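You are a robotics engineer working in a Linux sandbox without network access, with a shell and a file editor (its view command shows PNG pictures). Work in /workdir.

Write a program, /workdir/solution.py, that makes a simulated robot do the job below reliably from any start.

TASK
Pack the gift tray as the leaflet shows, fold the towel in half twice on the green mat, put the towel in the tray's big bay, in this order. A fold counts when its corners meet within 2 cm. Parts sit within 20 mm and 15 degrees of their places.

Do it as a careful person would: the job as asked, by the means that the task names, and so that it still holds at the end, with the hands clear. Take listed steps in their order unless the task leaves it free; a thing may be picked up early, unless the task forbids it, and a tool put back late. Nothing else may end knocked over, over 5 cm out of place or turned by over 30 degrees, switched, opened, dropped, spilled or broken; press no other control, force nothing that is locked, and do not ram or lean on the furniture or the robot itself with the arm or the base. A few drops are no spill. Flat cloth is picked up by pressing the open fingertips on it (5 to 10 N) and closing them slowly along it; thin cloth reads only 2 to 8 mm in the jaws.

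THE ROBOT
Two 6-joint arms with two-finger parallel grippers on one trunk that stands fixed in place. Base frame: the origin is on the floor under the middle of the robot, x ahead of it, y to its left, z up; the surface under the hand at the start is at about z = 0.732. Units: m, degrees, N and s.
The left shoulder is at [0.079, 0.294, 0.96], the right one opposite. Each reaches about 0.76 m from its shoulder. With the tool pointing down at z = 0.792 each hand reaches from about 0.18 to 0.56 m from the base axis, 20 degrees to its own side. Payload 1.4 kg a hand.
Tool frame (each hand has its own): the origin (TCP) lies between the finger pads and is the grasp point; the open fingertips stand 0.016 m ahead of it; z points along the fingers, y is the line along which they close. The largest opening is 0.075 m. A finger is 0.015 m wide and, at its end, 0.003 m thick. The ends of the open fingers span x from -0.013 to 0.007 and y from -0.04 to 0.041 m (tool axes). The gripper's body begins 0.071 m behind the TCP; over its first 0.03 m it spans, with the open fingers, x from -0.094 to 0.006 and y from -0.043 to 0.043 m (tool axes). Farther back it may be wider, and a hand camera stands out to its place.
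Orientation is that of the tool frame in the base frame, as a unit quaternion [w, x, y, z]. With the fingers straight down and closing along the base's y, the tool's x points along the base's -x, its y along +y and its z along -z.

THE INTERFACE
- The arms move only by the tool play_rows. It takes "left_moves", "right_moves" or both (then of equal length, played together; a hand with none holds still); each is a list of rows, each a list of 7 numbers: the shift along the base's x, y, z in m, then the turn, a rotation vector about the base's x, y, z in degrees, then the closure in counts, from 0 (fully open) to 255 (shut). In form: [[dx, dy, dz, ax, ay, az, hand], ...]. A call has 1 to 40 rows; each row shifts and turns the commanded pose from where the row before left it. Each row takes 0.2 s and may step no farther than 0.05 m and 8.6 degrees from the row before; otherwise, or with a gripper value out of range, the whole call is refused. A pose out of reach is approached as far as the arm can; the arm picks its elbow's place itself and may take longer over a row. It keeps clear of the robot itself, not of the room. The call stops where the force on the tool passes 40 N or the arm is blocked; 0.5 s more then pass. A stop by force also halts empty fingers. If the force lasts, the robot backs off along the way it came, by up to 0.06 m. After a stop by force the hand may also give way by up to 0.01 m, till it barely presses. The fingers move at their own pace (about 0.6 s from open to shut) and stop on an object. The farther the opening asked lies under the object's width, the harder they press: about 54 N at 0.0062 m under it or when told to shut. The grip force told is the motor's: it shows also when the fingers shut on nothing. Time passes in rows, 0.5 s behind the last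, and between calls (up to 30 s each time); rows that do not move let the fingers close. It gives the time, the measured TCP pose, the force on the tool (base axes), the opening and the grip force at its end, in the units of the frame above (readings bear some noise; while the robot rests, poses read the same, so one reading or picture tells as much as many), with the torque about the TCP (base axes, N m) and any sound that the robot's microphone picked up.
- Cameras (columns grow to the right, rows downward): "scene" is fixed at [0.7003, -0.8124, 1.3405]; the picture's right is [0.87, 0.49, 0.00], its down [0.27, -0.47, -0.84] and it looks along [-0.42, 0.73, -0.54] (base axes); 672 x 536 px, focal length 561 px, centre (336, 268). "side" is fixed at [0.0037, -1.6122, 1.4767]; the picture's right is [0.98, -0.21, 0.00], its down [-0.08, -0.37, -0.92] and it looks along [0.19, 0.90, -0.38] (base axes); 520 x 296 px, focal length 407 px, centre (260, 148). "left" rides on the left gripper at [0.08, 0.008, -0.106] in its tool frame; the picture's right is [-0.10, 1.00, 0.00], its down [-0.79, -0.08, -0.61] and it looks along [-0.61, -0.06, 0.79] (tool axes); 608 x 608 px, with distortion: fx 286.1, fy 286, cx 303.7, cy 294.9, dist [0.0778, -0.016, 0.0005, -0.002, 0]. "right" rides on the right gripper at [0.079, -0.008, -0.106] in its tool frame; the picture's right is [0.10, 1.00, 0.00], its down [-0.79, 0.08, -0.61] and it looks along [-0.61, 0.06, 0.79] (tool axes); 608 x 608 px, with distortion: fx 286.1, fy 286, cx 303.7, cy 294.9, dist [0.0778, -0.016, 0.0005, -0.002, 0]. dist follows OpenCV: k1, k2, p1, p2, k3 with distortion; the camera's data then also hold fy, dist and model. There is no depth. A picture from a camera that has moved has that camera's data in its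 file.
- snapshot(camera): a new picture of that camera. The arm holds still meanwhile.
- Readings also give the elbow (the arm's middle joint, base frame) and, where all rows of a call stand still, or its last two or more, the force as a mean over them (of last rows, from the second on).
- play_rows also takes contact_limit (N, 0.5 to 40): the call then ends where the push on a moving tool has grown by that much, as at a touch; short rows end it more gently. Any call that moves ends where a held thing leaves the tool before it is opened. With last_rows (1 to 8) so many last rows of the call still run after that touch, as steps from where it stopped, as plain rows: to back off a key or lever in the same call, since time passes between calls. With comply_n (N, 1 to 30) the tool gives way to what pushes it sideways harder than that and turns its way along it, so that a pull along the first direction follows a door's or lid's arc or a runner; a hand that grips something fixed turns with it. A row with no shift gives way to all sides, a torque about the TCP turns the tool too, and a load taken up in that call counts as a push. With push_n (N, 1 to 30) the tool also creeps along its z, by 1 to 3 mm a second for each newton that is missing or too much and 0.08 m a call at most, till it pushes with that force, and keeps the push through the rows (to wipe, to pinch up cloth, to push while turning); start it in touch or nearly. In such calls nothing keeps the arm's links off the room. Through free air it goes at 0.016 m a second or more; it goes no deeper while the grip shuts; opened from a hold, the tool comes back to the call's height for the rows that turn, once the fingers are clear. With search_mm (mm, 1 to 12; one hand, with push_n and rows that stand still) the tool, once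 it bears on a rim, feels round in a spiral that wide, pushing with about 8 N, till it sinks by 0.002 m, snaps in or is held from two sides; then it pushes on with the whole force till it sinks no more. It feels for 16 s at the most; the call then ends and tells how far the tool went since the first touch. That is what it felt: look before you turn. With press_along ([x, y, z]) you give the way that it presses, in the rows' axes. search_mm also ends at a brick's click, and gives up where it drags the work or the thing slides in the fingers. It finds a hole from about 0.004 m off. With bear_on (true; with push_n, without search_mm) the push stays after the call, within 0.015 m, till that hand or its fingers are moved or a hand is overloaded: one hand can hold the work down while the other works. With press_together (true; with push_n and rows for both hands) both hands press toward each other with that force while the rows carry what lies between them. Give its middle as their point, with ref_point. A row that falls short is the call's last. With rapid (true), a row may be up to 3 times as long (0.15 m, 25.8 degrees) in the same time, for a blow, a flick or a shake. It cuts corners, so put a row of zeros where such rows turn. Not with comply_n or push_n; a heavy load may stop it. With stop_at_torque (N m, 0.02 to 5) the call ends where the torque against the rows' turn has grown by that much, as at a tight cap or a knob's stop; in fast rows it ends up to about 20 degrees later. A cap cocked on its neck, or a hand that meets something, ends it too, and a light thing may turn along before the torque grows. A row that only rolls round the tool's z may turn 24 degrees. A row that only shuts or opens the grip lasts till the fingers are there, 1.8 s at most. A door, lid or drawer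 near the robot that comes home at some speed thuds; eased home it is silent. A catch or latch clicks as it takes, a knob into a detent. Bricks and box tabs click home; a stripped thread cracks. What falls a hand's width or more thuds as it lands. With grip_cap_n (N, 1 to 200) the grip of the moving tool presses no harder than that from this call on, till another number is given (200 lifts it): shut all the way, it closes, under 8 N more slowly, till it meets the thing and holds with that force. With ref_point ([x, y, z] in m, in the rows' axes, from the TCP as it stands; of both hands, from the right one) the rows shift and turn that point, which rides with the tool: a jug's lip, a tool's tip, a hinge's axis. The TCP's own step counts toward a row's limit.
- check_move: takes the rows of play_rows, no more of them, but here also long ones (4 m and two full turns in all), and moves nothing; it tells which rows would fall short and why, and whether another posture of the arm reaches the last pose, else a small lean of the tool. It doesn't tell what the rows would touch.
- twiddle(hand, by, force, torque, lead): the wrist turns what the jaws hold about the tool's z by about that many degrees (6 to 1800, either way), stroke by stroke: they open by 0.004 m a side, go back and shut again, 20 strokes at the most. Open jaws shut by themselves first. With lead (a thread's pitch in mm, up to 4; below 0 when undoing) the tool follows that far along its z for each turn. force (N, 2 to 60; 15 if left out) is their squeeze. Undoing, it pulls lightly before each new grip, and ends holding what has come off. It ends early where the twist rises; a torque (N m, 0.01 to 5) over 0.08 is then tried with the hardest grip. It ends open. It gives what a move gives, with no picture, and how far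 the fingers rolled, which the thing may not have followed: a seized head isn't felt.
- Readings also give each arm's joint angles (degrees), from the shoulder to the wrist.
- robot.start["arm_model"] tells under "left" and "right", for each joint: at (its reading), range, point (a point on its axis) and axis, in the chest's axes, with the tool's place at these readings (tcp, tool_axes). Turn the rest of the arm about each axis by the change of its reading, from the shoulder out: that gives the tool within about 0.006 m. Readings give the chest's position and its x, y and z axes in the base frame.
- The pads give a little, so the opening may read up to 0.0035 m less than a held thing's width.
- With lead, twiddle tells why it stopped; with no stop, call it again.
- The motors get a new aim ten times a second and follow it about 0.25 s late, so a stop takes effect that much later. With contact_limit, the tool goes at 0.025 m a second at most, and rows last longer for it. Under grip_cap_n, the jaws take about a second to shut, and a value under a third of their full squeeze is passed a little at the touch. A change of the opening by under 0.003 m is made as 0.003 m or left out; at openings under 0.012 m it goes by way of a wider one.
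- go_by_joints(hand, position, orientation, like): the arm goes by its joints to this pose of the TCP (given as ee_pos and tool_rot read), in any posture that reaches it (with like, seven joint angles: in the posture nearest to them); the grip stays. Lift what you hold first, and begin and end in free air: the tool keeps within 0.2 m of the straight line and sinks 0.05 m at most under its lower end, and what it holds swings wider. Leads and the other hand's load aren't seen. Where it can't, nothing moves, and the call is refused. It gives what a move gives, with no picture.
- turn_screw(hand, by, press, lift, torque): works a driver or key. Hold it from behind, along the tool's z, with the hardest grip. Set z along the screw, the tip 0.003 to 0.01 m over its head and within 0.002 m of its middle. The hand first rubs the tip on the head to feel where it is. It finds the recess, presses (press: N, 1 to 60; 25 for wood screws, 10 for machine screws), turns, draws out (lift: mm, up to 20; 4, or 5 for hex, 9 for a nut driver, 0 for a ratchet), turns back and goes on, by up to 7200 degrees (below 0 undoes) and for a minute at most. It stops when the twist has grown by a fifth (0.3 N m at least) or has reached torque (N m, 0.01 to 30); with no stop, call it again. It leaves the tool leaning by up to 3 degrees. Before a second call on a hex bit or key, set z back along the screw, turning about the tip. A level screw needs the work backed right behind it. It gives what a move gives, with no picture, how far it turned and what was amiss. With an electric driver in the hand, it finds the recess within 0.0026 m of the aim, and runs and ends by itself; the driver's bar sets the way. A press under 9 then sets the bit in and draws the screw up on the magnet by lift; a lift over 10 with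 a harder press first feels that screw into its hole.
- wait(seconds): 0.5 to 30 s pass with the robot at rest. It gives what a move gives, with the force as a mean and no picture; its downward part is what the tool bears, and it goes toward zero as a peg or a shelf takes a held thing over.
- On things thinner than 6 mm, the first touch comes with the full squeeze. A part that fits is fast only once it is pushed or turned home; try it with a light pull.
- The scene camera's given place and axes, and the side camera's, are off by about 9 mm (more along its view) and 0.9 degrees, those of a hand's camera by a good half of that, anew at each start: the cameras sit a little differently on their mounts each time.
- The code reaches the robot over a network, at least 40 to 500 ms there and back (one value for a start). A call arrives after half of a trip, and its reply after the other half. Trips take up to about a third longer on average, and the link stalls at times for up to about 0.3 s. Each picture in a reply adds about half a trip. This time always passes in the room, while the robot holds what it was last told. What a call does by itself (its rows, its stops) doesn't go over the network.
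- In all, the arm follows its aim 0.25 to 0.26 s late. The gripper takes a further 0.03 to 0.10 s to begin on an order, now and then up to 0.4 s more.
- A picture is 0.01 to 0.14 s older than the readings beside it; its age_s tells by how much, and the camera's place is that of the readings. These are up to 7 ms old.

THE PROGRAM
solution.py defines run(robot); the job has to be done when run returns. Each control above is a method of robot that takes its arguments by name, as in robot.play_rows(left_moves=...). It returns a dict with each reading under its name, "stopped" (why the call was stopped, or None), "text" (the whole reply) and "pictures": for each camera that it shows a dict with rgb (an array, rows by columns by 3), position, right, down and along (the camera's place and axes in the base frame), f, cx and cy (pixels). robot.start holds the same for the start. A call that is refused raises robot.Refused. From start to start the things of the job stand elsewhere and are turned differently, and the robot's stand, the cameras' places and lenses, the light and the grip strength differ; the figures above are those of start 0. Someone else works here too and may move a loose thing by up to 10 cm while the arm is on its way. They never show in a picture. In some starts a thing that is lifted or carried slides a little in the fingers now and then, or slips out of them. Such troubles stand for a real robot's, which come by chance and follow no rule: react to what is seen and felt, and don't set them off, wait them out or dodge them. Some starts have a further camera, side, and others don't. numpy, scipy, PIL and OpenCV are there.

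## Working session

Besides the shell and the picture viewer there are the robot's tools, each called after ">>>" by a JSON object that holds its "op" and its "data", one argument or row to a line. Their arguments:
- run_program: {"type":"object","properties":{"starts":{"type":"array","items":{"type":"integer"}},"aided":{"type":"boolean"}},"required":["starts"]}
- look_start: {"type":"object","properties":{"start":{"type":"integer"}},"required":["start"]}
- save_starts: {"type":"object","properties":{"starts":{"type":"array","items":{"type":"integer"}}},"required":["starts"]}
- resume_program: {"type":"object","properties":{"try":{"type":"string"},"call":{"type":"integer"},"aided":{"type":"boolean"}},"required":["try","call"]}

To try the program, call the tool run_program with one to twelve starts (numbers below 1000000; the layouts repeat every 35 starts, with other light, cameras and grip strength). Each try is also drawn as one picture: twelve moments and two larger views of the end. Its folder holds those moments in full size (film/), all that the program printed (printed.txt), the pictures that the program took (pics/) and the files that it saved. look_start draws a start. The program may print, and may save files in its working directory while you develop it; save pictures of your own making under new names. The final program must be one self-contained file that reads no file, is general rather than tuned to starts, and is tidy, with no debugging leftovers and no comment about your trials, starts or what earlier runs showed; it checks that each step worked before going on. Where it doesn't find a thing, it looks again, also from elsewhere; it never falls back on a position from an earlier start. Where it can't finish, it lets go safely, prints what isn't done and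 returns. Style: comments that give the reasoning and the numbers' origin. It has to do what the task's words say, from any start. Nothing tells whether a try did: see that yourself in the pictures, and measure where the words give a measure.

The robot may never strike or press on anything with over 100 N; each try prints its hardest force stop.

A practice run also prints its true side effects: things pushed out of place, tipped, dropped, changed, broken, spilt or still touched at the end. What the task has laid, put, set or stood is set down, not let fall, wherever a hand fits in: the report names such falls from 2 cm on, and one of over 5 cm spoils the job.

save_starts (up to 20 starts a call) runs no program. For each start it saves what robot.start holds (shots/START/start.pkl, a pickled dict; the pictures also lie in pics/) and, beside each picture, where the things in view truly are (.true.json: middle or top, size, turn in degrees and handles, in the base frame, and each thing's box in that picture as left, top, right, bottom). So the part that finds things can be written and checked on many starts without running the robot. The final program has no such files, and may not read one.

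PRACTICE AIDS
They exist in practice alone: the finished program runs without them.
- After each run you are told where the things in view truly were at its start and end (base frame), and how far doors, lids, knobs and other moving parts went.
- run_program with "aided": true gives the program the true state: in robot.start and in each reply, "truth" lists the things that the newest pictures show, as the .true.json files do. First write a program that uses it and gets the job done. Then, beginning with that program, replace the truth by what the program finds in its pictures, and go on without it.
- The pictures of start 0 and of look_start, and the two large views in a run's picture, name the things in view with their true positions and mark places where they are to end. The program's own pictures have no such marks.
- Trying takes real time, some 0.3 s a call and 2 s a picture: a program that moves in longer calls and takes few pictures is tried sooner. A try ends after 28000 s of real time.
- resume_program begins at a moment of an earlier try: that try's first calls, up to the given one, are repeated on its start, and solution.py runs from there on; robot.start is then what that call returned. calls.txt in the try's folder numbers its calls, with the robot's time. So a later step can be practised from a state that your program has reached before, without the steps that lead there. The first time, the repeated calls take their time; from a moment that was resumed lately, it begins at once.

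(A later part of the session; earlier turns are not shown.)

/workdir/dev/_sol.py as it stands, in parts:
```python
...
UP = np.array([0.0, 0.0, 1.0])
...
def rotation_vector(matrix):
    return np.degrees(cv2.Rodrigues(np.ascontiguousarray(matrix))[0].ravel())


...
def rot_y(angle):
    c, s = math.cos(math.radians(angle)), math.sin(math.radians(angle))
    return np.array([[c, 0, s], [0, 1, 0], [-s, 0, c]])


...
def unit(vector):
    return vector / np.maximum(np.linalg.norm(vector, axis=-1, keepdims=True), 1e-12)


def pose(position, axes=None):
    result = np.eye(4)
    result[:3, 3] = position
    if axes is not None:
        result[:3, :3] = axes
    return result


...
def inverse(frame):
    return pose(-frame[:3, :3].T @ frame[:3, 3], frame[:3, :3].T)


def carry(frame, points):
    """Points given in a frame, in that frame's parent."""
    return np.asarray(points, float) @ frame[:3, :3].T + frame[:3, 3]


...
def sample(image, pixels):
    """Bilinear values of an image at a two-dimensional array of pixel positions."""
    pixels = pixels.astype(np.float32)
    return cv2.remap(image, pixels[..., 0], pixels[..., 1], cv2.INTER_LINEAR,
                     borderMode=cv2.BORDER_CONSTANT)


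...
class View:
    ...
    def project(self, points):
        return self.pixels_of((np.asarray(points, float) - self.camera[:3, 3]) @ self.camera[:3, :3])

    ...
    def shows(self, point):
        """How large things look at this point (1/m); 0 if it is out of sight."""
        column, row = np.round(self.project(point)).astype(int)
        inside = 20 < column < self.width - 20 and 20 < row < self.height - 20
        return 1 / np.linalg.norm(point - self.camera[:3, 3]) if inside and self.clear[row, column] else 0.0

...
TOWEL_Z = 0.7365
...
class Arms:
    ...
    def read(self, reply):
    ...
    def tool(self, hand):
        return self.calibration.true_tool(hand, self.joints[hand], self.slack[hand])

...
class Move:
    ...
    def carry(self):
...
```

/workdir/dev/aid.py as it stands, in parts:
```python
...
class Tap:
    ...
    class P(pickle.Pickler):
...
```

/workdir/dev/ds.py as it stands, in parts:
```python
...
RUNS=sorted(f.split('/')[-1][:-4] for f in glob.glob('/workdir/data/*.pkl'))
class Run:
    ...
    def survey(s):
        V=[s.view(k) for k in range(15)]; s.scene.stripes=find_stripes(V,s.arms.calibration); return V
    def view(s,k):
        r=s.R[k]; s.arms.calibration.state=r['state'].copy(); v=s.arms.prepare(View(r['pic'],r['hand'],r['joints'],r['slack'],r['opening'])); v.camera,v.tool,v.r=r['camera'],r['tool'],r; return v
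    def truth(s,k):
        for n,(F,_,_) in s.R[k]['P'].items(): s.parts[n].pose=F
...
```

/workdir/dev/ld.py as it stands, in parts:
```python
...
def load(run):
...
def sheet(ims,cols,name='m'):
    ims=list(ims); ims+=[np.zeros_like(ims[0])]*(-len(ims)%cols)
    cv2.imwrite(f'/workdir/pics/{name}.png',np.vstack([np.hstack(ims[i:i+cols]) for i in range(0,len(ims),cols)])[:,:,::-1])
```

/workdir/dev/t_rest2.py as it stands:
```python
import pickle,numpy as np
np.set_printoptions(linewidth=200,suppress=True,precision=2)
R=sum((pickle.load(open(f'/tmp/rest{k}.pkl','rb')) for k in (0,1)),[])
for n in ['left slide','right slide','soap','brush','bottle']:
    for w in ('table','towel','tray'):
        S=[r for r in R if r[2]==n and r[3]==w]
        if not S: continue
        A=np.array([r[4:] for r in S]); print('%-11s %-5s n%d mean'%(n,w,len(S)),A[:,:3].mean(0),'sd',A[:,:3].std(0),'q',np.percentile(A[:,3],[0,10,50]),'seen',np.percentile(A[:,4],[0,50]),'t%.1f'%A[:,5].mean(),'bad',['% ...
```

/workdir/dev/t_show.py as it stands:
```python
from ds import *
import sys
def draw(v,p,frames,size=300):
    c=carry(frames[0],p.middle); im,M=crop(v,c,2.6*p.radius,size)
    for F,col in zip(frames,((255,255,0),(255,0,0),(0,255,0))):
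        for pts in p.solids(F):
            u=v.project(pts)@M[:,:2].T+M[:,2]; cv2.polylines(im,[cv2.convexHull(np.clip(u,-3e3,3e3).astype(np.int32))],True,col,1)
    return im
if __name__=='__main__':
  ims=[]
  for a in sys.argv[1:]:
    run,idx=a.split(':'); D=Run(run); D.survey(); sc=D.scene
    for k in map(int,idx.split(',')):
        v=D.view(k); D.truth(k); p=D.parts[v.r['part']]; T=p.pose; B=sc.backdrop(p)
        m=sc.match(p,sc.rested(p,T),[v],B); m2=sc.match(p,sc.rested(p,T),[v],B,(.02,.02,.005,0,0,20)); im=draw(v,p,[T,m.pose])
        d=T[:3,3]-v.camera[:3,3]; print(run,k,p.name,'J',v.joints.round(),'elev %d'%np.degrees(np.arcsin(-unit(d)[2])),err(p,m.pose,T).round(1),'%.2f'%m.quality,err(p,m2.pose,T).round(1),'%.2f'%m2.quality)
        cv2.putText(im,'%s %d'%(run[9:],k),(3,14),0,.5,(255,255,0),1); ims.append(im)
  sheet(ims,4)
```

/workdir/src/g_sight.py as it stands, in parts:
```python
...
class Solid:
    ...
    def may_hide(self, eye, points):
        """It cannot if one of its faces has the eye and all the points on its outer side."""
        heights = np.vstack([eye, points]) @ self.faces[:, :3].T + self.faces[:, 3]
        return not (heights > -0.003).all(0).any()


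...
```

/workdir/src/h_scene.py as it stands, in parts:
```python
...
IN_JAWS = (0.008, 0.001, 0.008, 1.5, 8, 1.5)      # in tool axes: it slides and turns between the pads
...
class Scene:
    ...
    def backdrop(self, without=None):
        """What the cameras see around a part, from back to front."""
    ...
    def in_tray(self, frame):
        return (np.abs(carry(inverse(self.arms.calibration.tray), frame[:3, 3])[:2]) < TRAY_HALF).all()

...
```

View /workdir/pics/m.png

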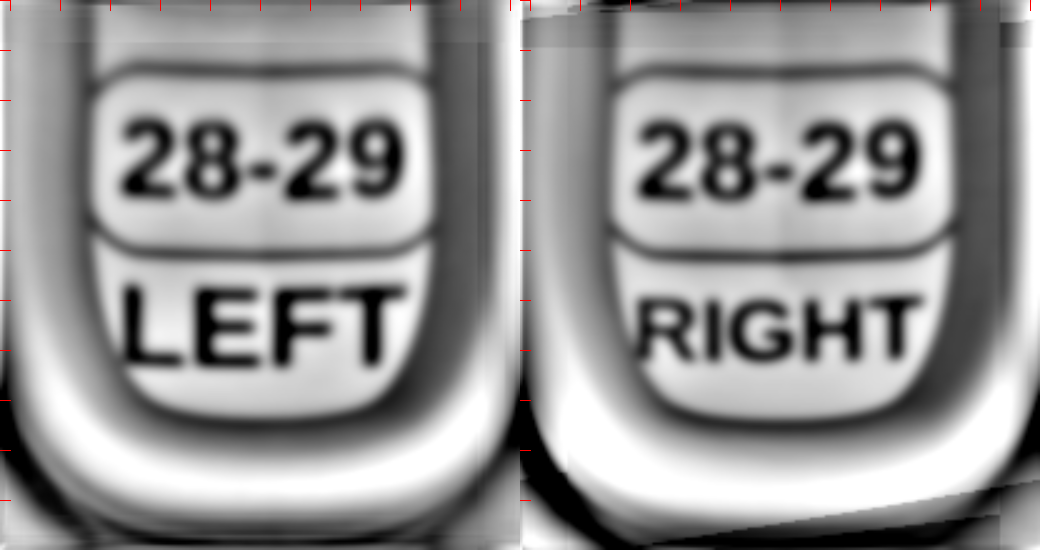

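```bash
cd /workdir; cat >> src/g_sight.py <<'E'


# The words on the slides' heels as strokes (mm, to the right and up from the word's middle).
WORDS = {"left slide": [[(-13, 3.6), (-13, -3.4), (-8, -3.4)],
                        [(-1, 3.4), (-6, 3.4), (-6, -3.4), (-0.7, -3.4)], [(-6, 0), (-1.3, 0)],
                        [(6.5, 3.4), (1.8, 3.4), (1.8, -3.6)], [(1.8, -0.2), (6.3, -0.2)],
                        [(8, 3.4), (14.2, 3.4)], [(11.2, 3.4), (11.2, -3.6)]],
         "right slide": [[(-13.6, -3), (-13.6, 2.7), (-10.8, 2.7), (-9.7, 1.3), (-10.8, -0.2), (-13.6, -0.2)],
                         [(-11.3, -0.2), (-9.5, -3)], [(-7.2, 3), (-7.2, -3)],
                         [(0, 1.7), (-2, 2.8), (-4, 2), (-4.7, 0), (-4, -2.2), (-2, -2.8), (0.2, -2),
                          (0.2, -0.3), (-2, -0.3)],
                         [(2.7, 3), (2.7, -3)], [(7, 3), (7, -3)], [(2.7, 0), (7, 0)],
                         [(9, 2.7), (14, 2.7)], [(11.4, 2.7), (11.4, -3)]]}
WORD_MIDDLE = np.array([-0.073, 0.0, 0.016])      # in the slide's frame


def read_heel(view, frame):
    """How well the heel of a slide in this pose correlates with each of the two words."""
    def fine_detail(image):
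        return cv2.GaussianBlur(image, (0, 0), 1.5) - cv2.GaussianBlur(image, (0, 0), 6)

    down, right = np.mgrid[-44:44, -80:80] * 0.00025       # 4 cells to the mm, 6 mm to spare
    pixels = view.project(carry(frame, WORD_MIDDLE - np.dstack([down, right, 0 * down])))
    heel = fine_detail(np.log(sample(view.brightness, pixels) + 1))
    scores = []
    for strokes in WORDS.values():
        word = np.ones(heel.shape, np.float32)
        cv2.polylines(word, [np.int32(np.multiply(stroke, (4, -4)) + (80.5, 44.5)) for stroke in strokes], False, 0, 5)
        scores.append(cv2.matchTemplate(heel, fine_detail(word)[24:-24, 24:-24], cv2.TM_CCOEFF_NORMED).max())
    return np.array(scores)
E
cd dev; cat > t_lr.py <<'E'
from ds import *
import sys
for run in RUNS:
    D=Run(run); V=D.survey(); sc=D.scene; D.truth(14); L,R=sc.parts[:2]; o=[]
    for p in (L,R):
        d=[(k,*read_heel(v,p.pose)) for k,v in enumerate(V) if v.shows(carry(p.pose,WORD_MIDDLE))]
        o.append('%s %s'%(p.name[0],' '.join('%d:%d/%d'%(k,a*100,b*100) for k,a,b in d)))
    print(run[4:],*o,sep=' | ',flush=True)
E
python3 t_lr.py
```

```text
start12 | l 0:57/28 9:19/21 11:12/17 | r 7:26/42 9:9/19 11:9/17
start21 | l 0:52/22 1:71/28 2:80/28 7:28/16 9:18/21 10:19/22 11:15/25 | r 7:26/38 9:11/28 11:13/21
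start0 | l 7:53/22 9:15/20 11:16/25 | r 6:30/71 7:31/76 9:11/27 11:12/21
start10 | l 7:63/23 9:11/15 11:16/15 | r 6:26/49 7:29/62 9:15/25 11:15/17
start18 | l 0:68/23 2:85/28 7:34/18 9:18/19 10:19/19 11:20/18 | r 6:28/62 7:33/64 9:13/27 11:17/20
start24 | l 0:34/17 1:52/26 2:75/30 7:32/17 8:25/20 9:16/19 11:15/14 | r 7:26/46 9:7/18 11:23/10
start1 | l 6:79/32 7:69/29 9:18/16 11:16/9 | r 6:30/63 7:28/66 9:17/30 11:17/18
start11 | l 9:18/17 11:8/24 | r 6:30/78 7:29/69 9:9/25
start2 | l 7:54/28 9:8/11 11:15/27 | r 7:29/49 9:17/22 11:18/18
start4 | l 0:78/27 2:87/26 7:40/17 9:18/15 11:21/20 | r 6:31/71 7:31/76 9:11/26 11:10/23
start5 | l 0:50/25 7:33/22 9:17/17 11:19/19 | r 7:28/55 9:7/24 11:16/20
start7 | l 0:53/21 2:82/30 7:27/16 9:13/18 11:16/23 | r 6:29/49 7:29/45 9:9/27 11:22/13
start8 | l 7:52/23 9:15/14 11:17/27 | r 6:32/69 9:12/27 11:17/18
start9 | l 7:60/24 9:12/14 11:12/15 | r 6:30/59 7:31/62 9:16/27 11:18/20
```

```bash
cd /workdir; cat >> src/h_scene.py <<'E'

    def in_jaws(self, part, held, squeeze, view):
        """Match a held part, expected at `held` in the tool frame and squeezed to this share."""
        squeezed = view.tool @ np.diag([1, squeeze, 1, 1])
        match = self.match(part, squeezed @ held, [view], self.backdrop(part), IN_JAWS, view.tool[:3, :3])
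        held = inverse(view.tool) @ match.pose @ np.linalg.inv(squeezed @ held) @ view.tool @ held
        return match._replace(pose=held)
E
cd dev; cat > t_held.py <<'E'
from ds import *
from t_show import draw
import sys
rng=np.random.default_rng(0); rows=[]; ims=[]
for run in RUNS[int(sys.argv[1])::2]:
    if run=='018_start0': continue
    D=Run(run); D.survey(); sc=D.scene
    for k,r in enumerate(D.R):
        if r['kind']!='held' or r['opening']<.01: continue
        v=D.view(k); D.truth(k); p=D.parts[r['part']]; F,tilt,cz=r['P'][p.name]; t=time.time()
        held=inverse(v.tool)@r['prior']; held=pose(rng.normal(0,.003,3)*(1,0,1),rot_y(rng.normal(0,2)))@held
        sq=v.opening/.061 if p.soft else 1
        m=sc.in_jaws(p,held,sq,v); P=v.tool@m.pose; W=carry(P,p.corners); e=((W.min(0)+W.max(0))/2-np.r_[F[:2,3],cz])*1e3
        e0=(carry(r['prior'],p.middle)-np.r_[F[:2,3],cz])*1e3
        if not p.soft or 1: e=(carry(P,p.middle)-np.r_[F[:2,3],cz])*1e3
        d=unit(np.cross(v.tool[:3,1],UP)); where='tray' if sc.in_tray(F) else 'towel' if abs(carry(inverse(D.arms.calibration.mat),F[:3,3])[1])<.2 else 'table'
        rows.append((run,k,p.name,where,e@d,e[2],np.degrees(np.arccos(min(1,P[2,2])))-tilt,m.quality,m.seen,time.time()-t,e0@d,e0[2]))
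pickle.dump(rows,open(f'/tmp/rest{sys.argv[1]}.pkl','wb'))
E
sed -i "s/'t%.1f'%A\[:,5\].mean()/'prior',A[:,6:].mean(0),A[:,6:].std(0)/" t_rest2.py;  (python3 t_held.py 0 & python3 t_held.py 1; wait); python3 t_rest2.py
```

```text
left slide  table n8 mean [-1.54  0.07  1.66] sd [1.77 1.21 1.32] q [0.96 0.96 0.97] seen [0.49 0.7 ] prior [-0.41 -1.41] [1.3  0.57] bad []
left slide  towel n24 mean [ 0.83 -0.67  0.52] sd [1.9  1.59 1.44] q [0.   0.46 0.7 ] seen [0.  0.8] prior [-0.1  -1.04] [1.59 1.15] bad ['020_start9:38']
left slide  tray  n16 mean [ 1.26 -1.57 -0.06] sd [2.37 2.19 1.25] q [0.   0.42 0.89] seen [0.   0.89] prior [-0.7  -2.03] [1.08 1.13] bad ['020_start2:24', '020_start5:25', '020_start11:25', '020_start4:25', '020_start7:24']
right slide table n8 mean [-1.4   1.61  1.13] sd [1.18 2.02 1.34] q [0.92 0.93 0.96] seen [0.62 0.83] prior [-1.16 -1.24] [1.09 0.84] bad ['020_start1:29', '020_start11:29']
right slide towel n24 mean [ 1.7  -0.59  0.9 ] sd [1.57 3.41 1.32] q [0.39 0.48 0.62] seen [0.61 0.91] prior [-0.58 -1.4 ] [1.54 0.9 ] bad ['020_start5:30', '020_start8:30', '020_start8:35', '020_start11:30', '020_start11:35']
right slide tray  n16 mean [ 0.65 -0.42  0.47] sd [2.27 4.63 1.22] q [0.   0.   0.86] seen [0.  0.9] prior [-0.63 -2.39] [1.42 0.8 ] bad ['020_start1:37', '020_start2:37', '020_start5:37', '020_start8:37', '020_start4:37']
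soap        table n8 mean [ 2.23 -2.62  0.57] sd [1.92 1.68 1.65] q [0.21 0.45 0.84] seen [0.84 0.92] prior [-0.12 -2.03] [1.63 1.86] bad ['020_start5:41', '018_start10:40', '020_start4:42']
soap        towel n32 mean [-0.69  0.37  1.45] sd [3.23 2.07 1.8 ] q [0.35 0.44 0.6 ] seen [0.15 0.93] prior [-1.22 -0.25] [2.93 1.86] bad ['020_start1:44', '020_start1:45', '020_start5:43', '020_start8:43', '018_start10:42']
soap        tray  n20 mean [ 1.51 -0.08  4.8 ] sd [3.71 2.43 6.35] q [-0.04  0.51  0.88] seen [0.2  0.79] prior [-0.06 -1.76] [1.16 1.64] bad ['018_start18:47', '018_start18:48', '020_start1:51', '020_start2:48', '020_start8:48']
brush       table n11 mean [-1.7  -0.73  0.54] sd [2.19 1.36 1.44] q [0.76 0.81 0.84] seen [0.83 0.94] prior [-0.89 -3.01] [1.   1.99] bad ['020_start11:53']
brush       towel n33 mean [ 0.72 -1.66  1.45] sd [1.71 1.46 1.53] q [0.   0.71 0.78] seen [0.   0.94] prior [-0.97 -2.16] [1.37 1.42] bad ['020_start2:54', '020_start5:56', '018_start10:58', '020_start11:55', '020_start7:59']
brush       tray  n22 mean [-1.16 -2.63  1.53] sd [2.87 3.58 1.23] q [-0.11  0.    0.6 ] seen [0.   0.85] prior [-0.86 -3.15] [1.63 1.6 ] bad ['020_start2:61', '020_start5:63', '020_start8:61', '018_start10:60', '018_start24:48']
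bottle      table n8 mean [-1.05 -1.18  1.74] sd [1.02 1.66 1.04] q [0.73 0.77 0.82] seen [0.95 0.96] prior [ 0.09 -2.04] [0.58 0.83] bad ['020_start8:65']
bottle      towel n37 mean [ 1.14 -1.23  0.44] sd [1.49 1.08 0.97] q [0.51 0.72 0.85] seen [0.73 0.97] prior [-0.48 -1.86] [1.74 1.81] bad ['020_start8:71', '020_start7:75']
bottle      tray  n22 mean [ 0.36 -2.43  0.49] sd [1.83 2.26 1.06] q [0.   0.55 0.73] seen [0.   0.95] prior [ 0.02 -2.67] [1.43 1.11] bad ['020_start5:75', '020_start8:73', '018_start10:71', '018_start10:72', '020_start4:73']
```

```bash
cd /workdir; python3 - <<'E'
s=open('src/g_sight.py').read()
s=s.replace('''        """It cannot if one of its faces has the eye and all the points on its outer side."""
        heights = np.vstack([eye, points]) @ self.faces[:, :3].T + self.faces[:, 3]
        return not (heights > -0.003).all(0).any()''','''        """It cannot if it is flat, or if one of its faces has the eye and the points outside."""
        core = points.mean(0) + 0.8 * (points - points.mean(0))      # their place is not exact
        heights = np.vstack([eye, core]) @ self.faces[:, :3].T + self.faces[:, 3]
        return self.points[:, 2].max() > TOWEL_Z + 0.002 and not (heights > -0.003).all(0).any()''')
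open('src/g_sight.py','w').write(s)
E
cd dev; sed -i 's/rows.append((run,k,p.name,where,e@d,e\[2\],/rows.append((run,k,p.name,where,e@d,e[2]-e0[2]*0+2,/' t_held.py; (python3 t_held.py 0 & python3 t_held.py 1; wait); python3 t_rest2.py
cat > t_show2.py <<'E'
from ds import *
from t_show import draw
import sys
ims=[]
for a in sys.argv[1:]:
    run,idx=a.split(':'); D=Run(run); D.survey(); sc=D.scene
    for k in map(int,idx.split(',')):
        v=D.view(k); D.truth(k); r=v.r; p=D.parts[r['part']]; held=inverse(v.tool)@r['prior']; sq=v.opening/.061 if p.soft else 1
        m=sc.in_jaws(p,held,sq,v); S=v.tool@np.diag([1,sq,1,1]); im=draw(v,p,[S@held,S@m.pose]); d=m.pose@inverse(held)
        print(run,k,p.name,((carry(m.pose,p.middle)-carry(held,p.middle))*1e3).round(1),rotation_vector(d[:3,:3]).round(1),'%.2f %.2f'%(m.quality,m.seen),r['P'][p.name][1])
        cv2.putText(im,'%s %d'%(run[9:],k),(3,14),0,.5,(255,255,0),1); ims.append(im)
sheet(ims,4)
E
python3 t_show2.py 020_start5:30,25,43,56,63 020_start1:51,37,44 020_start2:48,61 018_start18:47 020_start8:73
```

```text
left slide  table n8 mean [-1.54  2.07  1.66] sd [1.77 1.21 1.32] q [0.96 0.96 0.97] seen [0.49 0.7 ] prior [-0.41 -1.41] [1.3  0.57] bad ['020_start2:17', '020_start11:17']
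left slide  towel n24 mean [0.87 1.33 0.51] sd [1.85 1.54 1.42] q [0.34 0.5  0.7 ] seen [0.47 0.81] prior [-0.1  -1.04] [1.59 1.15] bad ['020_start1:19', '020_start11:18', '020_start11:19', '020_start9:38']
left slide  tray  n16 mean [2.02 0.81 0.01] sd [1.43 1.94 1.37] q [0.68 0.85 0.89] seen [0.83 0.9 ] prior [-0.7  -2.03] [1.08 1.13] bad ['020_start11:24', '020_start11:25', '020_start4:25', '020_start9:39']
right slide table n8 mean [-1.4   3.61  1.13] sd [1.18 2.02 1.34] q [0.92 0.93 0.96] seen [0.62 0.83] prior [-1.16 -1.24] [1.09 0.84] bad ['020_start1:29', '020_start11:29', '020_start7:29']
right slide towel n24 mean [1.7  1.41 0.9 ] sd [1.57 3.41 1.32] q [0.39 0.48 0.62] seen [0.61 0.91] prior [-0.58 -1.4 ] [1.54 0.9 ] bad ['020_start1:31', '020_start2:35', '020_start8:30', '020_start8:31', '020_start8:35']
right slide tray  n16 mean [1.58 2.66 0.78] sd [1.67 3.76 1.62] q [0.75 0.8  0.86] seen [0.84 0.91] prior [-0.63 -2.39] [1.42 0.8 ] bad ['020_start2:36', '020_start2:37', '020_start5:37', '020_start8:37', '020_start11:37']
soap        table n8 mean [ 2.23 -0.62  0.57] sd [1.92 1.68 1.65] q [0.21 0.45 0.84] seen [0.84 0.92] prior [-0.12 -2.03] [1.63 1.86] bad ['020_start5:41', '018_start10:40', '020_start4:42']
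soap        towel n32 mean [-0.69  2.37  1.45] sd [3.23 2.07 1.8 ] q [0.35 0.44 0.6 ] seen [0.15 0.93] prior [-1.22 -0.25] [2.93 1.86] bad ['020_start1:44', '020_start1:45', '020_start1:46', '020_start5:43', '020_start8:43']
soap        tray  n20 mean [1.44 1.97 4.76] sd [3.63 2.37 6.36] q [-0.04  0.51  0.87] seen [0.2  0.79] prior [-0.06 -1.76] [1.16 1.64] bad ['018_start18:47', '018_start18:48', '020_start1:51', '020_start1:52', '020_start2:48']
brush       table n11 mean [-1.7   1.27  0.54] sd [2.19 1.36 1.44] q [0.76 0.81 0.84] seen [0.83 0.94] prior [-0.89 -3.01] [1.   1.99] bad ['020_start11:53', '020_start7:53']
brush       towel n33 mean [0.77 0.39 1.47] sd [1.68 1.45 1.58] q [0.   0.72 0.78] seen [0.   0.94] prior [-0.97 -2.16] [1.37 1.42] bad ['020_start2:54', '020_start8:59', '018_start10:58', '020_start11:55', '020_start7:55']
brush       tray  n22 mean [-0.93 -0.12  1.55] sd [3.11 3.06 1.19] q [-0.11  0.13  0.69] seen [0.41 0.85] prior [-0.86 -3.15] [1.63 1.6 ] bad ['018_start18:60', '020_start2:61', '020_start5:62', '020_start5:63', '018_start10:60']
bottle      table n8 mean [-1.05  0.82  1.74] sd [1.02 1.66 1.04] q [0.73 0.77 0.82] seen [0.95 0.96] prior [ 0.09 -2.04] [0.58 0.83] bad ['018_start24:52']
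bottle      towel n37 mean [1.14 0.77 0.44] sd [1.49 1.08 0.97] q [0.51 0.72 0.85] seen [0.73 0.97] prior [-0.48 -1.86] [1.74 1.81] bad ['020_start7:75']
bottle      tray  n22 mean [ 0.56 -0.19  0.39] sd [1.9  1.73 1.14] q [0.54 0.66 0.73] seen [0.78 0.96] prior [ 0.02 -2.67] [1.43 1.11] bad ['020_start1:76', '020_start11:72']
020_start5 30 right slide [-2.5  0.   1. ] [ 0.  -1.5  0. ] 0.66 0.94 1
020_start5 25 left slide [-4.5 -0.5  0. ] [ 0.   1.5 -0.6] 0.91 0.92 1
020_start5 43 soap [0.5 0.  1. ] [ 0.  -4.   0.8] 0.60 0.93 0
020_start5 56 brush [ 0. -0.  0.] [0. 0. 0.] 0.00 0.00 0
020_start5 63 brush [2.  0.5 4. ] [0. 0. 0.] 0.46 0.55 1
020_start1 51 soap [-0.5  0.  -1. ] [ 0.  15.3  0. ] 0.53 0.80 1
020_start1 37 right slide [-3.5 -0.  -2. ] [-0.   3.6  0.6] 0.88 0.91 2
020_start1 44 soap [ 0.  -0.   1.5] [-0.  -0.8 -0. ] 0.69 0.90 2
020_start2 48 soap [ 0.  -0.   0.5] [0. 0. 0.] 0.96 0.20 2
020_start2 61 brush [-0.   0.   2.5] [0.  0.9 0. ] 0.70 0.69 0
018_start18 47 soap [-2.   0.   3.5] [-0.  16.1 -0. ] -0.06 0.95 1
020_start8 73 bottle [-2.5 -0.   1.5] [ 0.  -0.7  0. ] 0.75 0.96 0
```

View /workdir/pics/m.png

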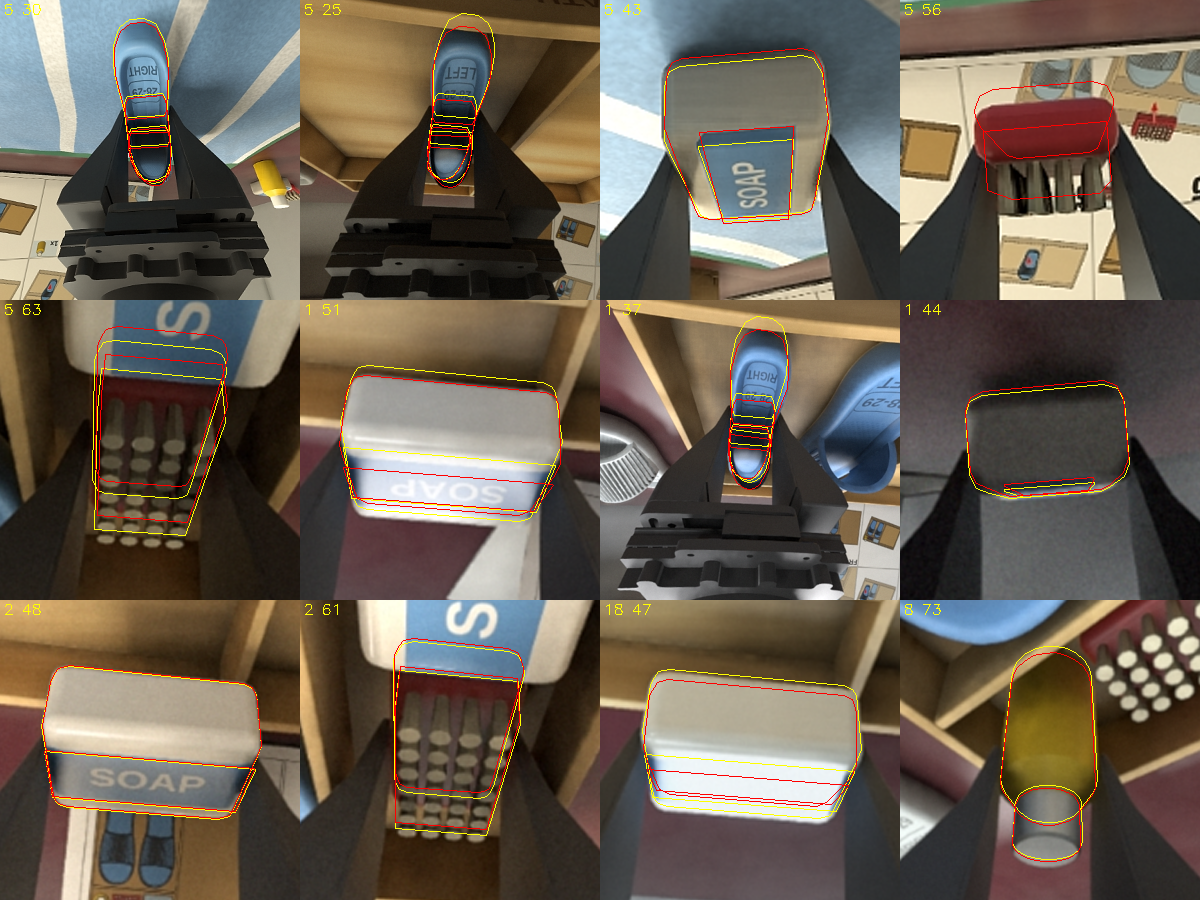

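```bash
cd /workdir; python3 - <<'E'
import pickle,glob,numpy as np
for f in sorted(glob.glob('runs/01[3-9]_*/log.pkl')+glob.glob('runs/020_*/log.pkl')):
    L=pickle.load(open(f,'rb'))['log']; last={}; o=[]
    for i,e in enumerate(L):
        for t in e['truth']:
            c=t.get('centre') or t.get('top'); n=t['name']
            if c is None: continue
            if n in last and np.hypot(c[0]-last[n][0][0],c[1]-last[n][0][1])>.006:
                part=e.get('part'); mine=part and part.split()[0][:4] in n.replace('bubble','bott') and e.get('kind')!='rest'
                if not mine and not (n=='towel' and f[5:8]<'017'): o.append('%s@%d-%d:%d'%(n.replace('blue ','')[:9],last[n][1],i,1e3*np.hypot(c[0]-last[n][0][0],c[1]-last[n][0][1])))
            last[n]=(c,i)
    print(f[5:-8],o[:9])
E
```

```text
013_start0 []
013_start12 []
013_start18 []
013_start21 []
014_start0 []
014_start12 []
014_start18 []
014_start21 []
014_start3 []
014_start6 []
015_start0 []
016_start0 []
016_start12 []
016_start18 []
016_start21 []
016_start3 []
016_start6 []
017_start0 ['towel@21-22:26', 'towel@22-23:24', 'towel@25-26:17', 'towel@32-33:11', 'towel@34-35:38', 'towel@35-36:36', 'towel@37-38:25', 'towel@42-43:14', 'towel@44-45:42']
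017_start12 ['towel@21-22:15', 'towel@22-23:18', 'towel@25-26:22', 'towel@34-35:46', 'towel@35-36:33', 'towel@37-38:28', 'towel@42-43:8', 'towel@44-45:54', 'towel@46-47:295']
017_start18 ['towel@21-22:27', 'towel@22-23:24', 'towel@25-26:18', 'right-foo@31-32:53', 'towel@34-35:35', 'towel@35-36:37', 'towel@37-38:29', 'towel@42-43:11', 'towel@44-45:37']
017_start21 ['towel@18-19:9', 'towel@21-22:25', 'towel@22-23:22', 'towel@25-26:20', 'towel@32-33:8', 'towel@34-35:37', 'towel@35-36:39', 'towel@37-38:27', 'towel@42-43:8']
018_start0 ['nail brus@73-74:6', 'leaflet@77-78:295', 'leaflet@83-84:312', 'small gre@80-84:22', 'soap bar@84-85:10', 'nail brus@84-85:10', "tray's bi@84-85:10", 'gift tray@84-85:10', 'leaflet@84-85:63']
018_start10 ['left-foot@16-17:8', 'nail brus@60-61:6']
018_start18 ['left-foot@14-15:30', 'soap bar@60-61:7', 'nail brus@60-61:7']
018_start24 ['left-foot@14-15:66', 'nail brus@48-49:8']
020_start1 ['soap bar@40-41:12', 'soap bar@64-65:7', 'nail brus@64-65:8']
020_start11 ['nail brus@61-62:6']
020_start2 ['nail brus@61-62:7']
020_start4 ['nail brus@62-63:7']
020_start5 []
020_start7 []
020_start8 ['nail brus@61-62:8']
020_start9 ['nail brus@84-85:9']
```

```bash
cd /workdir; cat dev/t_plan.py dev/allplan.sh; cat dev/tw.py dev/e6.py
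```

```text
from ld import *
import json,glob,sys
def truth(s):
    T={}
    for k in (s,s+35):
        for f in glob.glob(f'../shots/{k}/pics/*.true.json'):
            for t in json.load(open(f))['things']: T[t['name']]=t
    return T
def setup(s):
    T=truth(s); arms=Arms(FakeRobot(pickle.load(open(f'../shots/{s}/start.pkl','rb')))); m=T['green mat']['top']
    arms.calibration.state[48:]=[m[0]*1e3,m[1]*1e3,0,m[0]*1e3,m[1]*1e3-425,0]; sc=Scene(arms)
    X,Y=np.moveaxis(FINE_GRID.points,2,0); g=sc.ground; g[Y>m[1]+.497]=TALL
    L=T.get('leaflet',dict(centre=[m[0]+.30,m[1]-.2],yaw=-90)); loc=FINE_GRID.local(flat_pose(*L['centre'][:2],0,L['yaw']+90))
    k=(abs(loc[...,1])<.215)&(loc[...,0]>-.1); g[k]=TABLE_Z+2.5*(loc[...,0][k]+.1)
    for p,n in zip(sc.parts,NAMES): t=T[n]; p.pose=flat_pose(*t['centre'][:2],t['foot_top_z'][0],t['yaw']+(90 if 'slide' in n else 0))
    return sc
def desc(p,pl):
    g=p.grips[pl.grip]; tilt=np.degrees(np.arcsin(-g[2,0])); pin=(g[:3,3]+g[:3,:3]@PINCH)*1e3
    return '%s c%.1f t%d h%d pin(%d,%d,%d) w%d o%d'%(pl.hand[0],pl.cost,tilt,round(np.degrees(np.arctan2(-g[0,1],g[1,1]))*-1*-1),*pin.round(),p.width(pl.grip)*1e3,pl.opening*1e3)
def why(sc,p):
    sp=sc.space(without=p); st=sc.strain('left',p.pose[None],p.grips)[0]; gs=np.flatnonzero(np.isfinite(st))
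    ok=[g for g in gs if sc.approach('left',p,p.pose,g,sp)]
    bare=Space(sc.ground,ROBOT_SOLIDS); ok2=[g for g in gs if sc.approach('left',p,p.pose,g,bare)]
    bare=Space(np.full_like(sc.ground,TABLE_Z),[]); ok3=[g for g in gs if sc.approach('left',p,p.pose,g,bare)]
    pl=sc.places(p)[0][0]; e=sc.strain('right',pl[None],p.grips)[0]; fin=[g for g in np.flatnonzero(np.isfinite(e))]; rel=[g for g in fin if sc.releases('right',p,pl,g,sp)]
    return f'({p.pose[0,3]:.2f},{p.pose[1,3]:.2f},{yaw_of(p.pose):.0f}) ik {len(gs)} table {len(ok3)} walls {len(ok2)} all {len(ok)} | end ik {len(fin)} rel {len(rel)}'
if __name__=='__main__':
  for s in map(int,sys.argv[1:]):
    sc=setup(s); t=time.time(); L=[]
    for p in sc.parts:
        txt=p.name[:7]+':'
        for k in range(3):
            pl=sc.next_move(p)
            if pl is None: txt+=' NONE!!! '+why(sc,p); break
            txt+=' '+desc(p,pl); p.pose=pl.goal
            if np.linalg.norm(pl.goal[:3,3]-sc.places(p)[0][0][:3,3])>.001 and pl.goal[1,3]<sc.arms.calibration.tray[1,3]: txt+=' LEEWAY'+str(((pl.goal[:3,3]-sc.places(p)[0][0][:3,3])*1e3).round())+str(round(yaw_of(pl.goal)))
            if np.linalg.norm(pl.goal[:3,3]-sc.places(p)[0][0][:3,3])<.012: break
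            txt+=' ->(%.2f,%.2f,%d)'%(*pl.goal[:2,3],yaw_of(pl.goal))
        p.pose=sc.places(p)[0][0]; L.append(txt)
        if p.name=='brush': p.pose=shifted(p.pose,(0,.01,0))
    print(s,'%.0fs'%(time.time()-t),'\n   '.join(L),flush=True)
(python3 t_plan.py $(seq 0 17) > /tmp/a.txt &  python3 t_plan.py $(seq 18 34) > /tmp/b.txt; wait); cat /tmp/a.txt /tmp/b.txt | awk '/^[0-9]/{s=$1} /NONE|LEEWAY|h-*90 pin.18|c1[5-9]\.|c[2-9][0-9]\.|r c[6-9]/{print s, $0}'
def corners(tap,arms,label='',cam='scene'):
    tap.snapshot(camera=cam); t=tap.T['towel']; G=gauge(arms,tap.T)
    m=np.array(tap.T['green mat']['top'])
    c=np.array(t.get('own_corners') or t['corners'])
    out('TOWEL',label,((c-m)*1e3).round().astype(int).tolist(),{k:v for k,v in t.items() if k not in('own_corners','name','box','boxes','kind')} if label=='0' else '')
    return carry(G,c)
def tip_pose(p,heading,tilt,bank=0):
    R=tool_axes(heading,tilt,bank); return pose(np.array(p)-R@[0.003 if tilt>3 else -.003 if tilt<-3 else 0,0,FINGERTIP_Z],R)
def edge_tool(edge,outward,skew,tilt,opening,outside=.006,facing=1,bank=4):
    """outer fingertip `outside` beyond the edge point; closing line = outward turned by skew"""
    d=rot_z(skew)@outward; heading=math.degrees(math.atan2(d[1],d[0]))+90*facing
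    p=np.array(edge)+d*(outside-opening/2); p[2]=MAT_Z+.001+opening/2*math.sin(math.radians(bank))
    return tip_pose(p,heading,tilt,bank*facing)
def pinch(arms,tools,opening,space,force=7,away=None):
    for h,t in tools.items(): arms.travel(h,arms.reach(h,[shifted(t,.04*UP)])[0],space,opening)
    for h in tools: arms.picture(h)
    arms.move({h:[shifted(t,.008*UP)] for h,t in tools.items()},pace=.3)
    arms.move({h:[t] for h,t in tools.items()},pace=.3)
    if 0: out('  miss',h,((arms.tool(h)-tools[h])[:3,3]*1e3).round(1))
    arms.grip(list(tools),opening,rows=5,push_n=force)
    for k in range(3):
        if not arms.grip(list(tools),0,rows=max(2,round(max(arms.opening[h] for h in tools)/.004)),**({'push_n':force} if k else {})): break
        for h in tools: arms.asked_opening[h]=arms.opening[h]
    arms.grip(list(tools),0,rows=2)
    arms.move({h:[shifted(arms.tool(h),.02*UP)] for h in tools},pace=.3)
    out('  widths',[arms.opening[h] for h in tools])
def ok(arms,h,t,sp,op,room=4,up=.04):
    q=arms.reach(h,[t,shifted(t,up*UP)],room)
    return q is not None and arms.headroom(h,arms.reach(h,[shifted(t,.008*UP)],0)[0],sp,.004,op)>0
def hop(a,b,height,n=24,lo=0,hi=1):
    L=np.linalg.norm((b-a)[:2,3])
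    return [shifted(blend(a,b,s),min(height,s*L*1.2,(1-s)*L*.9)*UP) for s in np.linspace(0,1,n+1)[1:] if lo<s<=hi+1e-9]
def fold1(tap,arms,sp,op=.026,inset=.03):
    c=corners(tap,arms,'flat'); # near-right, far-right, far-left, near-left
    ex=unit((c[1]-c[0])*(1,1,0)); ey=rot_z(90)@ex; T={}; S={}
    for h,far in (('right',c[1]),('left',c[2])):
        m=MIRROR[h]
        for cost,skew,tilt in sorted((s+t*1.2,s,t) for s in range(0,50,5) for t in range(8,37,4)):
            t=edge_tool(far+m*inset*ey,ex,-m*skew,tilt,op,outside=.007,facing=m,bank=7)
            if ok(arms,h,t,sp,op): break
        T[h]=t; S[h]=skew; out(h,'skew',skew,'tilt',tilt)
    pinch(arms,T,op,sp)
    c=corners(tap,arms,'pinched'); arms.picture('left'); arms.picture('right')
    A={h:arms.tool(h) for h in HANDS}; B={}; a=math.degrees(math.atan2(ex[1],ex[0]))
    for h,near in (('right',c[0]),('left',c[3])):
        m=MIRROR[h]
        for cost,turn,bank,tilt in sorted((abs(u-S[h])+abs(b-15)+abs(t-8),u,b,t) for u in range(-10,50,5) for b in range(-10,25,5) for t in (0,8,16,24)):
            t=tip_pose(near+.008*ex+(m*inset-.005)*ey+.010*UP,a+m*(90+turn),tilt,-m*bank)
            if ok(arms,h,t,sp,.03): break
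        B[h]=t; out(h,'turn',turn,'bank',bank,'tilt',tilt)
    for lo,hi in ((0,.5),(.5,.75),(.75,1)):
        arms.move({h:hop(A[h],B[h],.055,24,lo,hi) for h in HANDS},pace=.4); corners(tap,arms,str(hi))
        if hi>=.75: arms.picture('left'); arms.picture('right')
    arms.grip(HANDS,.045,rows=4)
    arms.move({h:[shifted(arms.tool(h),(0,0,.08))] for h in HANDS},pace=.4)
    arms.picture('left'); arms.picture('right')
    for h in HANDS: arms.travel(h,PARKED[h],sp)
    return corners(tap,arms,'fold1')
def fold2(tap,arms,sp,c,op=.046,inset=.04):
    ends={'right':(c[0]+c[1])/2,'left':(c[2]+c[3])/2}; best=None
    for h,o in (('left','right'),):
        outw=unit((ends[h]-ends[o])*(1,1,0)); m=MIRROR[h]; ex=rot_z(90*m)@outw; a=math.degrees(math.atan2(ex[1],ex[0]))
        for tilt in sorted(range(-24,45,4),key=lambda t:abs(t-7)):
            t=edge_tool(ends[h]+inset*ex,outw,0,tilt,op,outside=.008,facing=m,bank=8)
            if ok(arms,h,t,sp,op): break
        else: continue
        for cost,t2,bank,turn in sorted((abs(t2-tilt)+abs(b-15)+abs(u)*2,t2,b,u) for t2 in range(-24,45,4) for b in range(-40,25,5) for u in (0,10,20)):
            e=tip_pose(ends[o]+inset*ex+(op-.016)*outw+.016*UP,a+m*turn,t2,-m*bank)
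            if ok(arms,h,e,sp,.03,up=.06): break
        else: continue
        out('fold2 option',h,tilt,t2,bank,turn,cost)
        if best is None or cost+tilt<best[0]: best=(cost+tilt,h,t,e,outw)
    _,h,t,e,outw=best; k=(2,3) if h=='right' else (0,1)
    pinch(arms,{h:t},op,sp); c2=corners(tap,arms,'pinched2'); arms.picture(h); A=arms.tool(h); e=shifted(e,(c2-c)[list(k)].mean(0)*(1,1,0))
    for lo,hi in ((0,.5),(.5,.75),(.75,1)):
        arms.move({h:hop(A,e,.08,24,lo,hi)},pace=.4); corners(tap,arms,str(hi))
        if hi>=.75: arms.picture(h)
    arms.grip([h],.055,rows=4)
    arms.move({h:[shifted(arms.tool(h),(0,0,.06))]},pace=.4); arms.picture(h)
    arms.travel(h,PARKED[h],sp)
    return corners(tap,arms,'fold2'),outw


def stow(tap,arms,sp,c,outw,inset):
    h='right'; P0=c.mean(0); d=-outw; ex=rot_z(90)@d; P0=P0+d*((c-P0)@d).max(); op=.066; L=.195; edge=P0+inset*ex
    for tilt in sorted(range(-24,45,4),key=lambda t:abs(t-7)):
        t=edge_tool(edge,d,0,tilt,op,outside=.008,facing=1,bank=11)
        if ok(arms,h,t,sp,op): break
    out('stow inset',inset,'tilt',tilt)
    pinch(arms,{h:t},op,sp); corners(tap,arms,'pinched3'); arms.picture(h); A=arms.tool(h)
    hd=math.degrees(math.atan2(d[1],d[0]))+90; tray=arms.calibration.tray; hd2=yaw_of(tray)+90
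    def best(p,hd):
        for cost,ti,b in sorted((abs(t-5)+abs(b),t,b) for t in range(-20,50,5) for b in range(-45,46,5)):
            t=tip_pose(p,hd,ti,b)
            if arms.reach(h,[t],4) is not None: out('  pose',ti,b); return t
    free=.155; z=free+.05; y=.09-.067+inset
    U=best(np.r_[(edge-d*.13)[:2],MAT_Z+z],hd); W=best(carry(tray,(-.075,y,z)),hd2)
    D=best(carry(tray,(-.075,y,free)),hd2); E=best(carry(tray,(.06,y,.03)),hd2)
    arms.move({h:pose_line(A,U)[1:]},pace=.4); corners(tap,arms,'up'); arms.picture(h)
    arms.follow({h:joint_line(arms.joints[h],arms.reach(h,[W])[0])},pace=.4); corners(tap,arms,'over')
    arms.move({h:[D]},pace=.3); corners(tap,arms,'touch')
    arms.move({h:[E]},pace=.3); corners(tap,arms,'down'); arms.picture(h)
    arms.grip([h],.075,rows=4); arms.move({h:[shifted(arms.tool(h),(0,0,.08))]},pace=.4); arms.picture(h)
    arms.travel(h,arms.reach(h,[pose(carry(tray,(0,.09,.16)),tool_axes(0,15))])[0],sp); arms.picture(h)
    return corners(tap,arms,'stowed')
def experiment(tap,arms):
    views=survey(arms); sc=Scene(arms); ground=sc.ground=map_ground(views,arms.calibration,sc.solids()); sp=sc.space()
    corners(tap,arms); checkpoint(tap,(arms,ground))
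    c=fold1(tap,arms,sp); checkpoint(tap,(arms,ground))
    c,outw=fold2(tap,arms,sp,c); checkpoint(tap,(arms,ground))
    m=tap.T['green mat']['top']; V={(345,-65):0,(495,-15):0,(395,135):1,(445,-65):1,(345,135):0,(395,-15):1}[round(m[0]*1e3),round(m[1]*1e3)]
    stow(tap,arms,sp,c,outw,(.042,.058)[V])
    return arms
```

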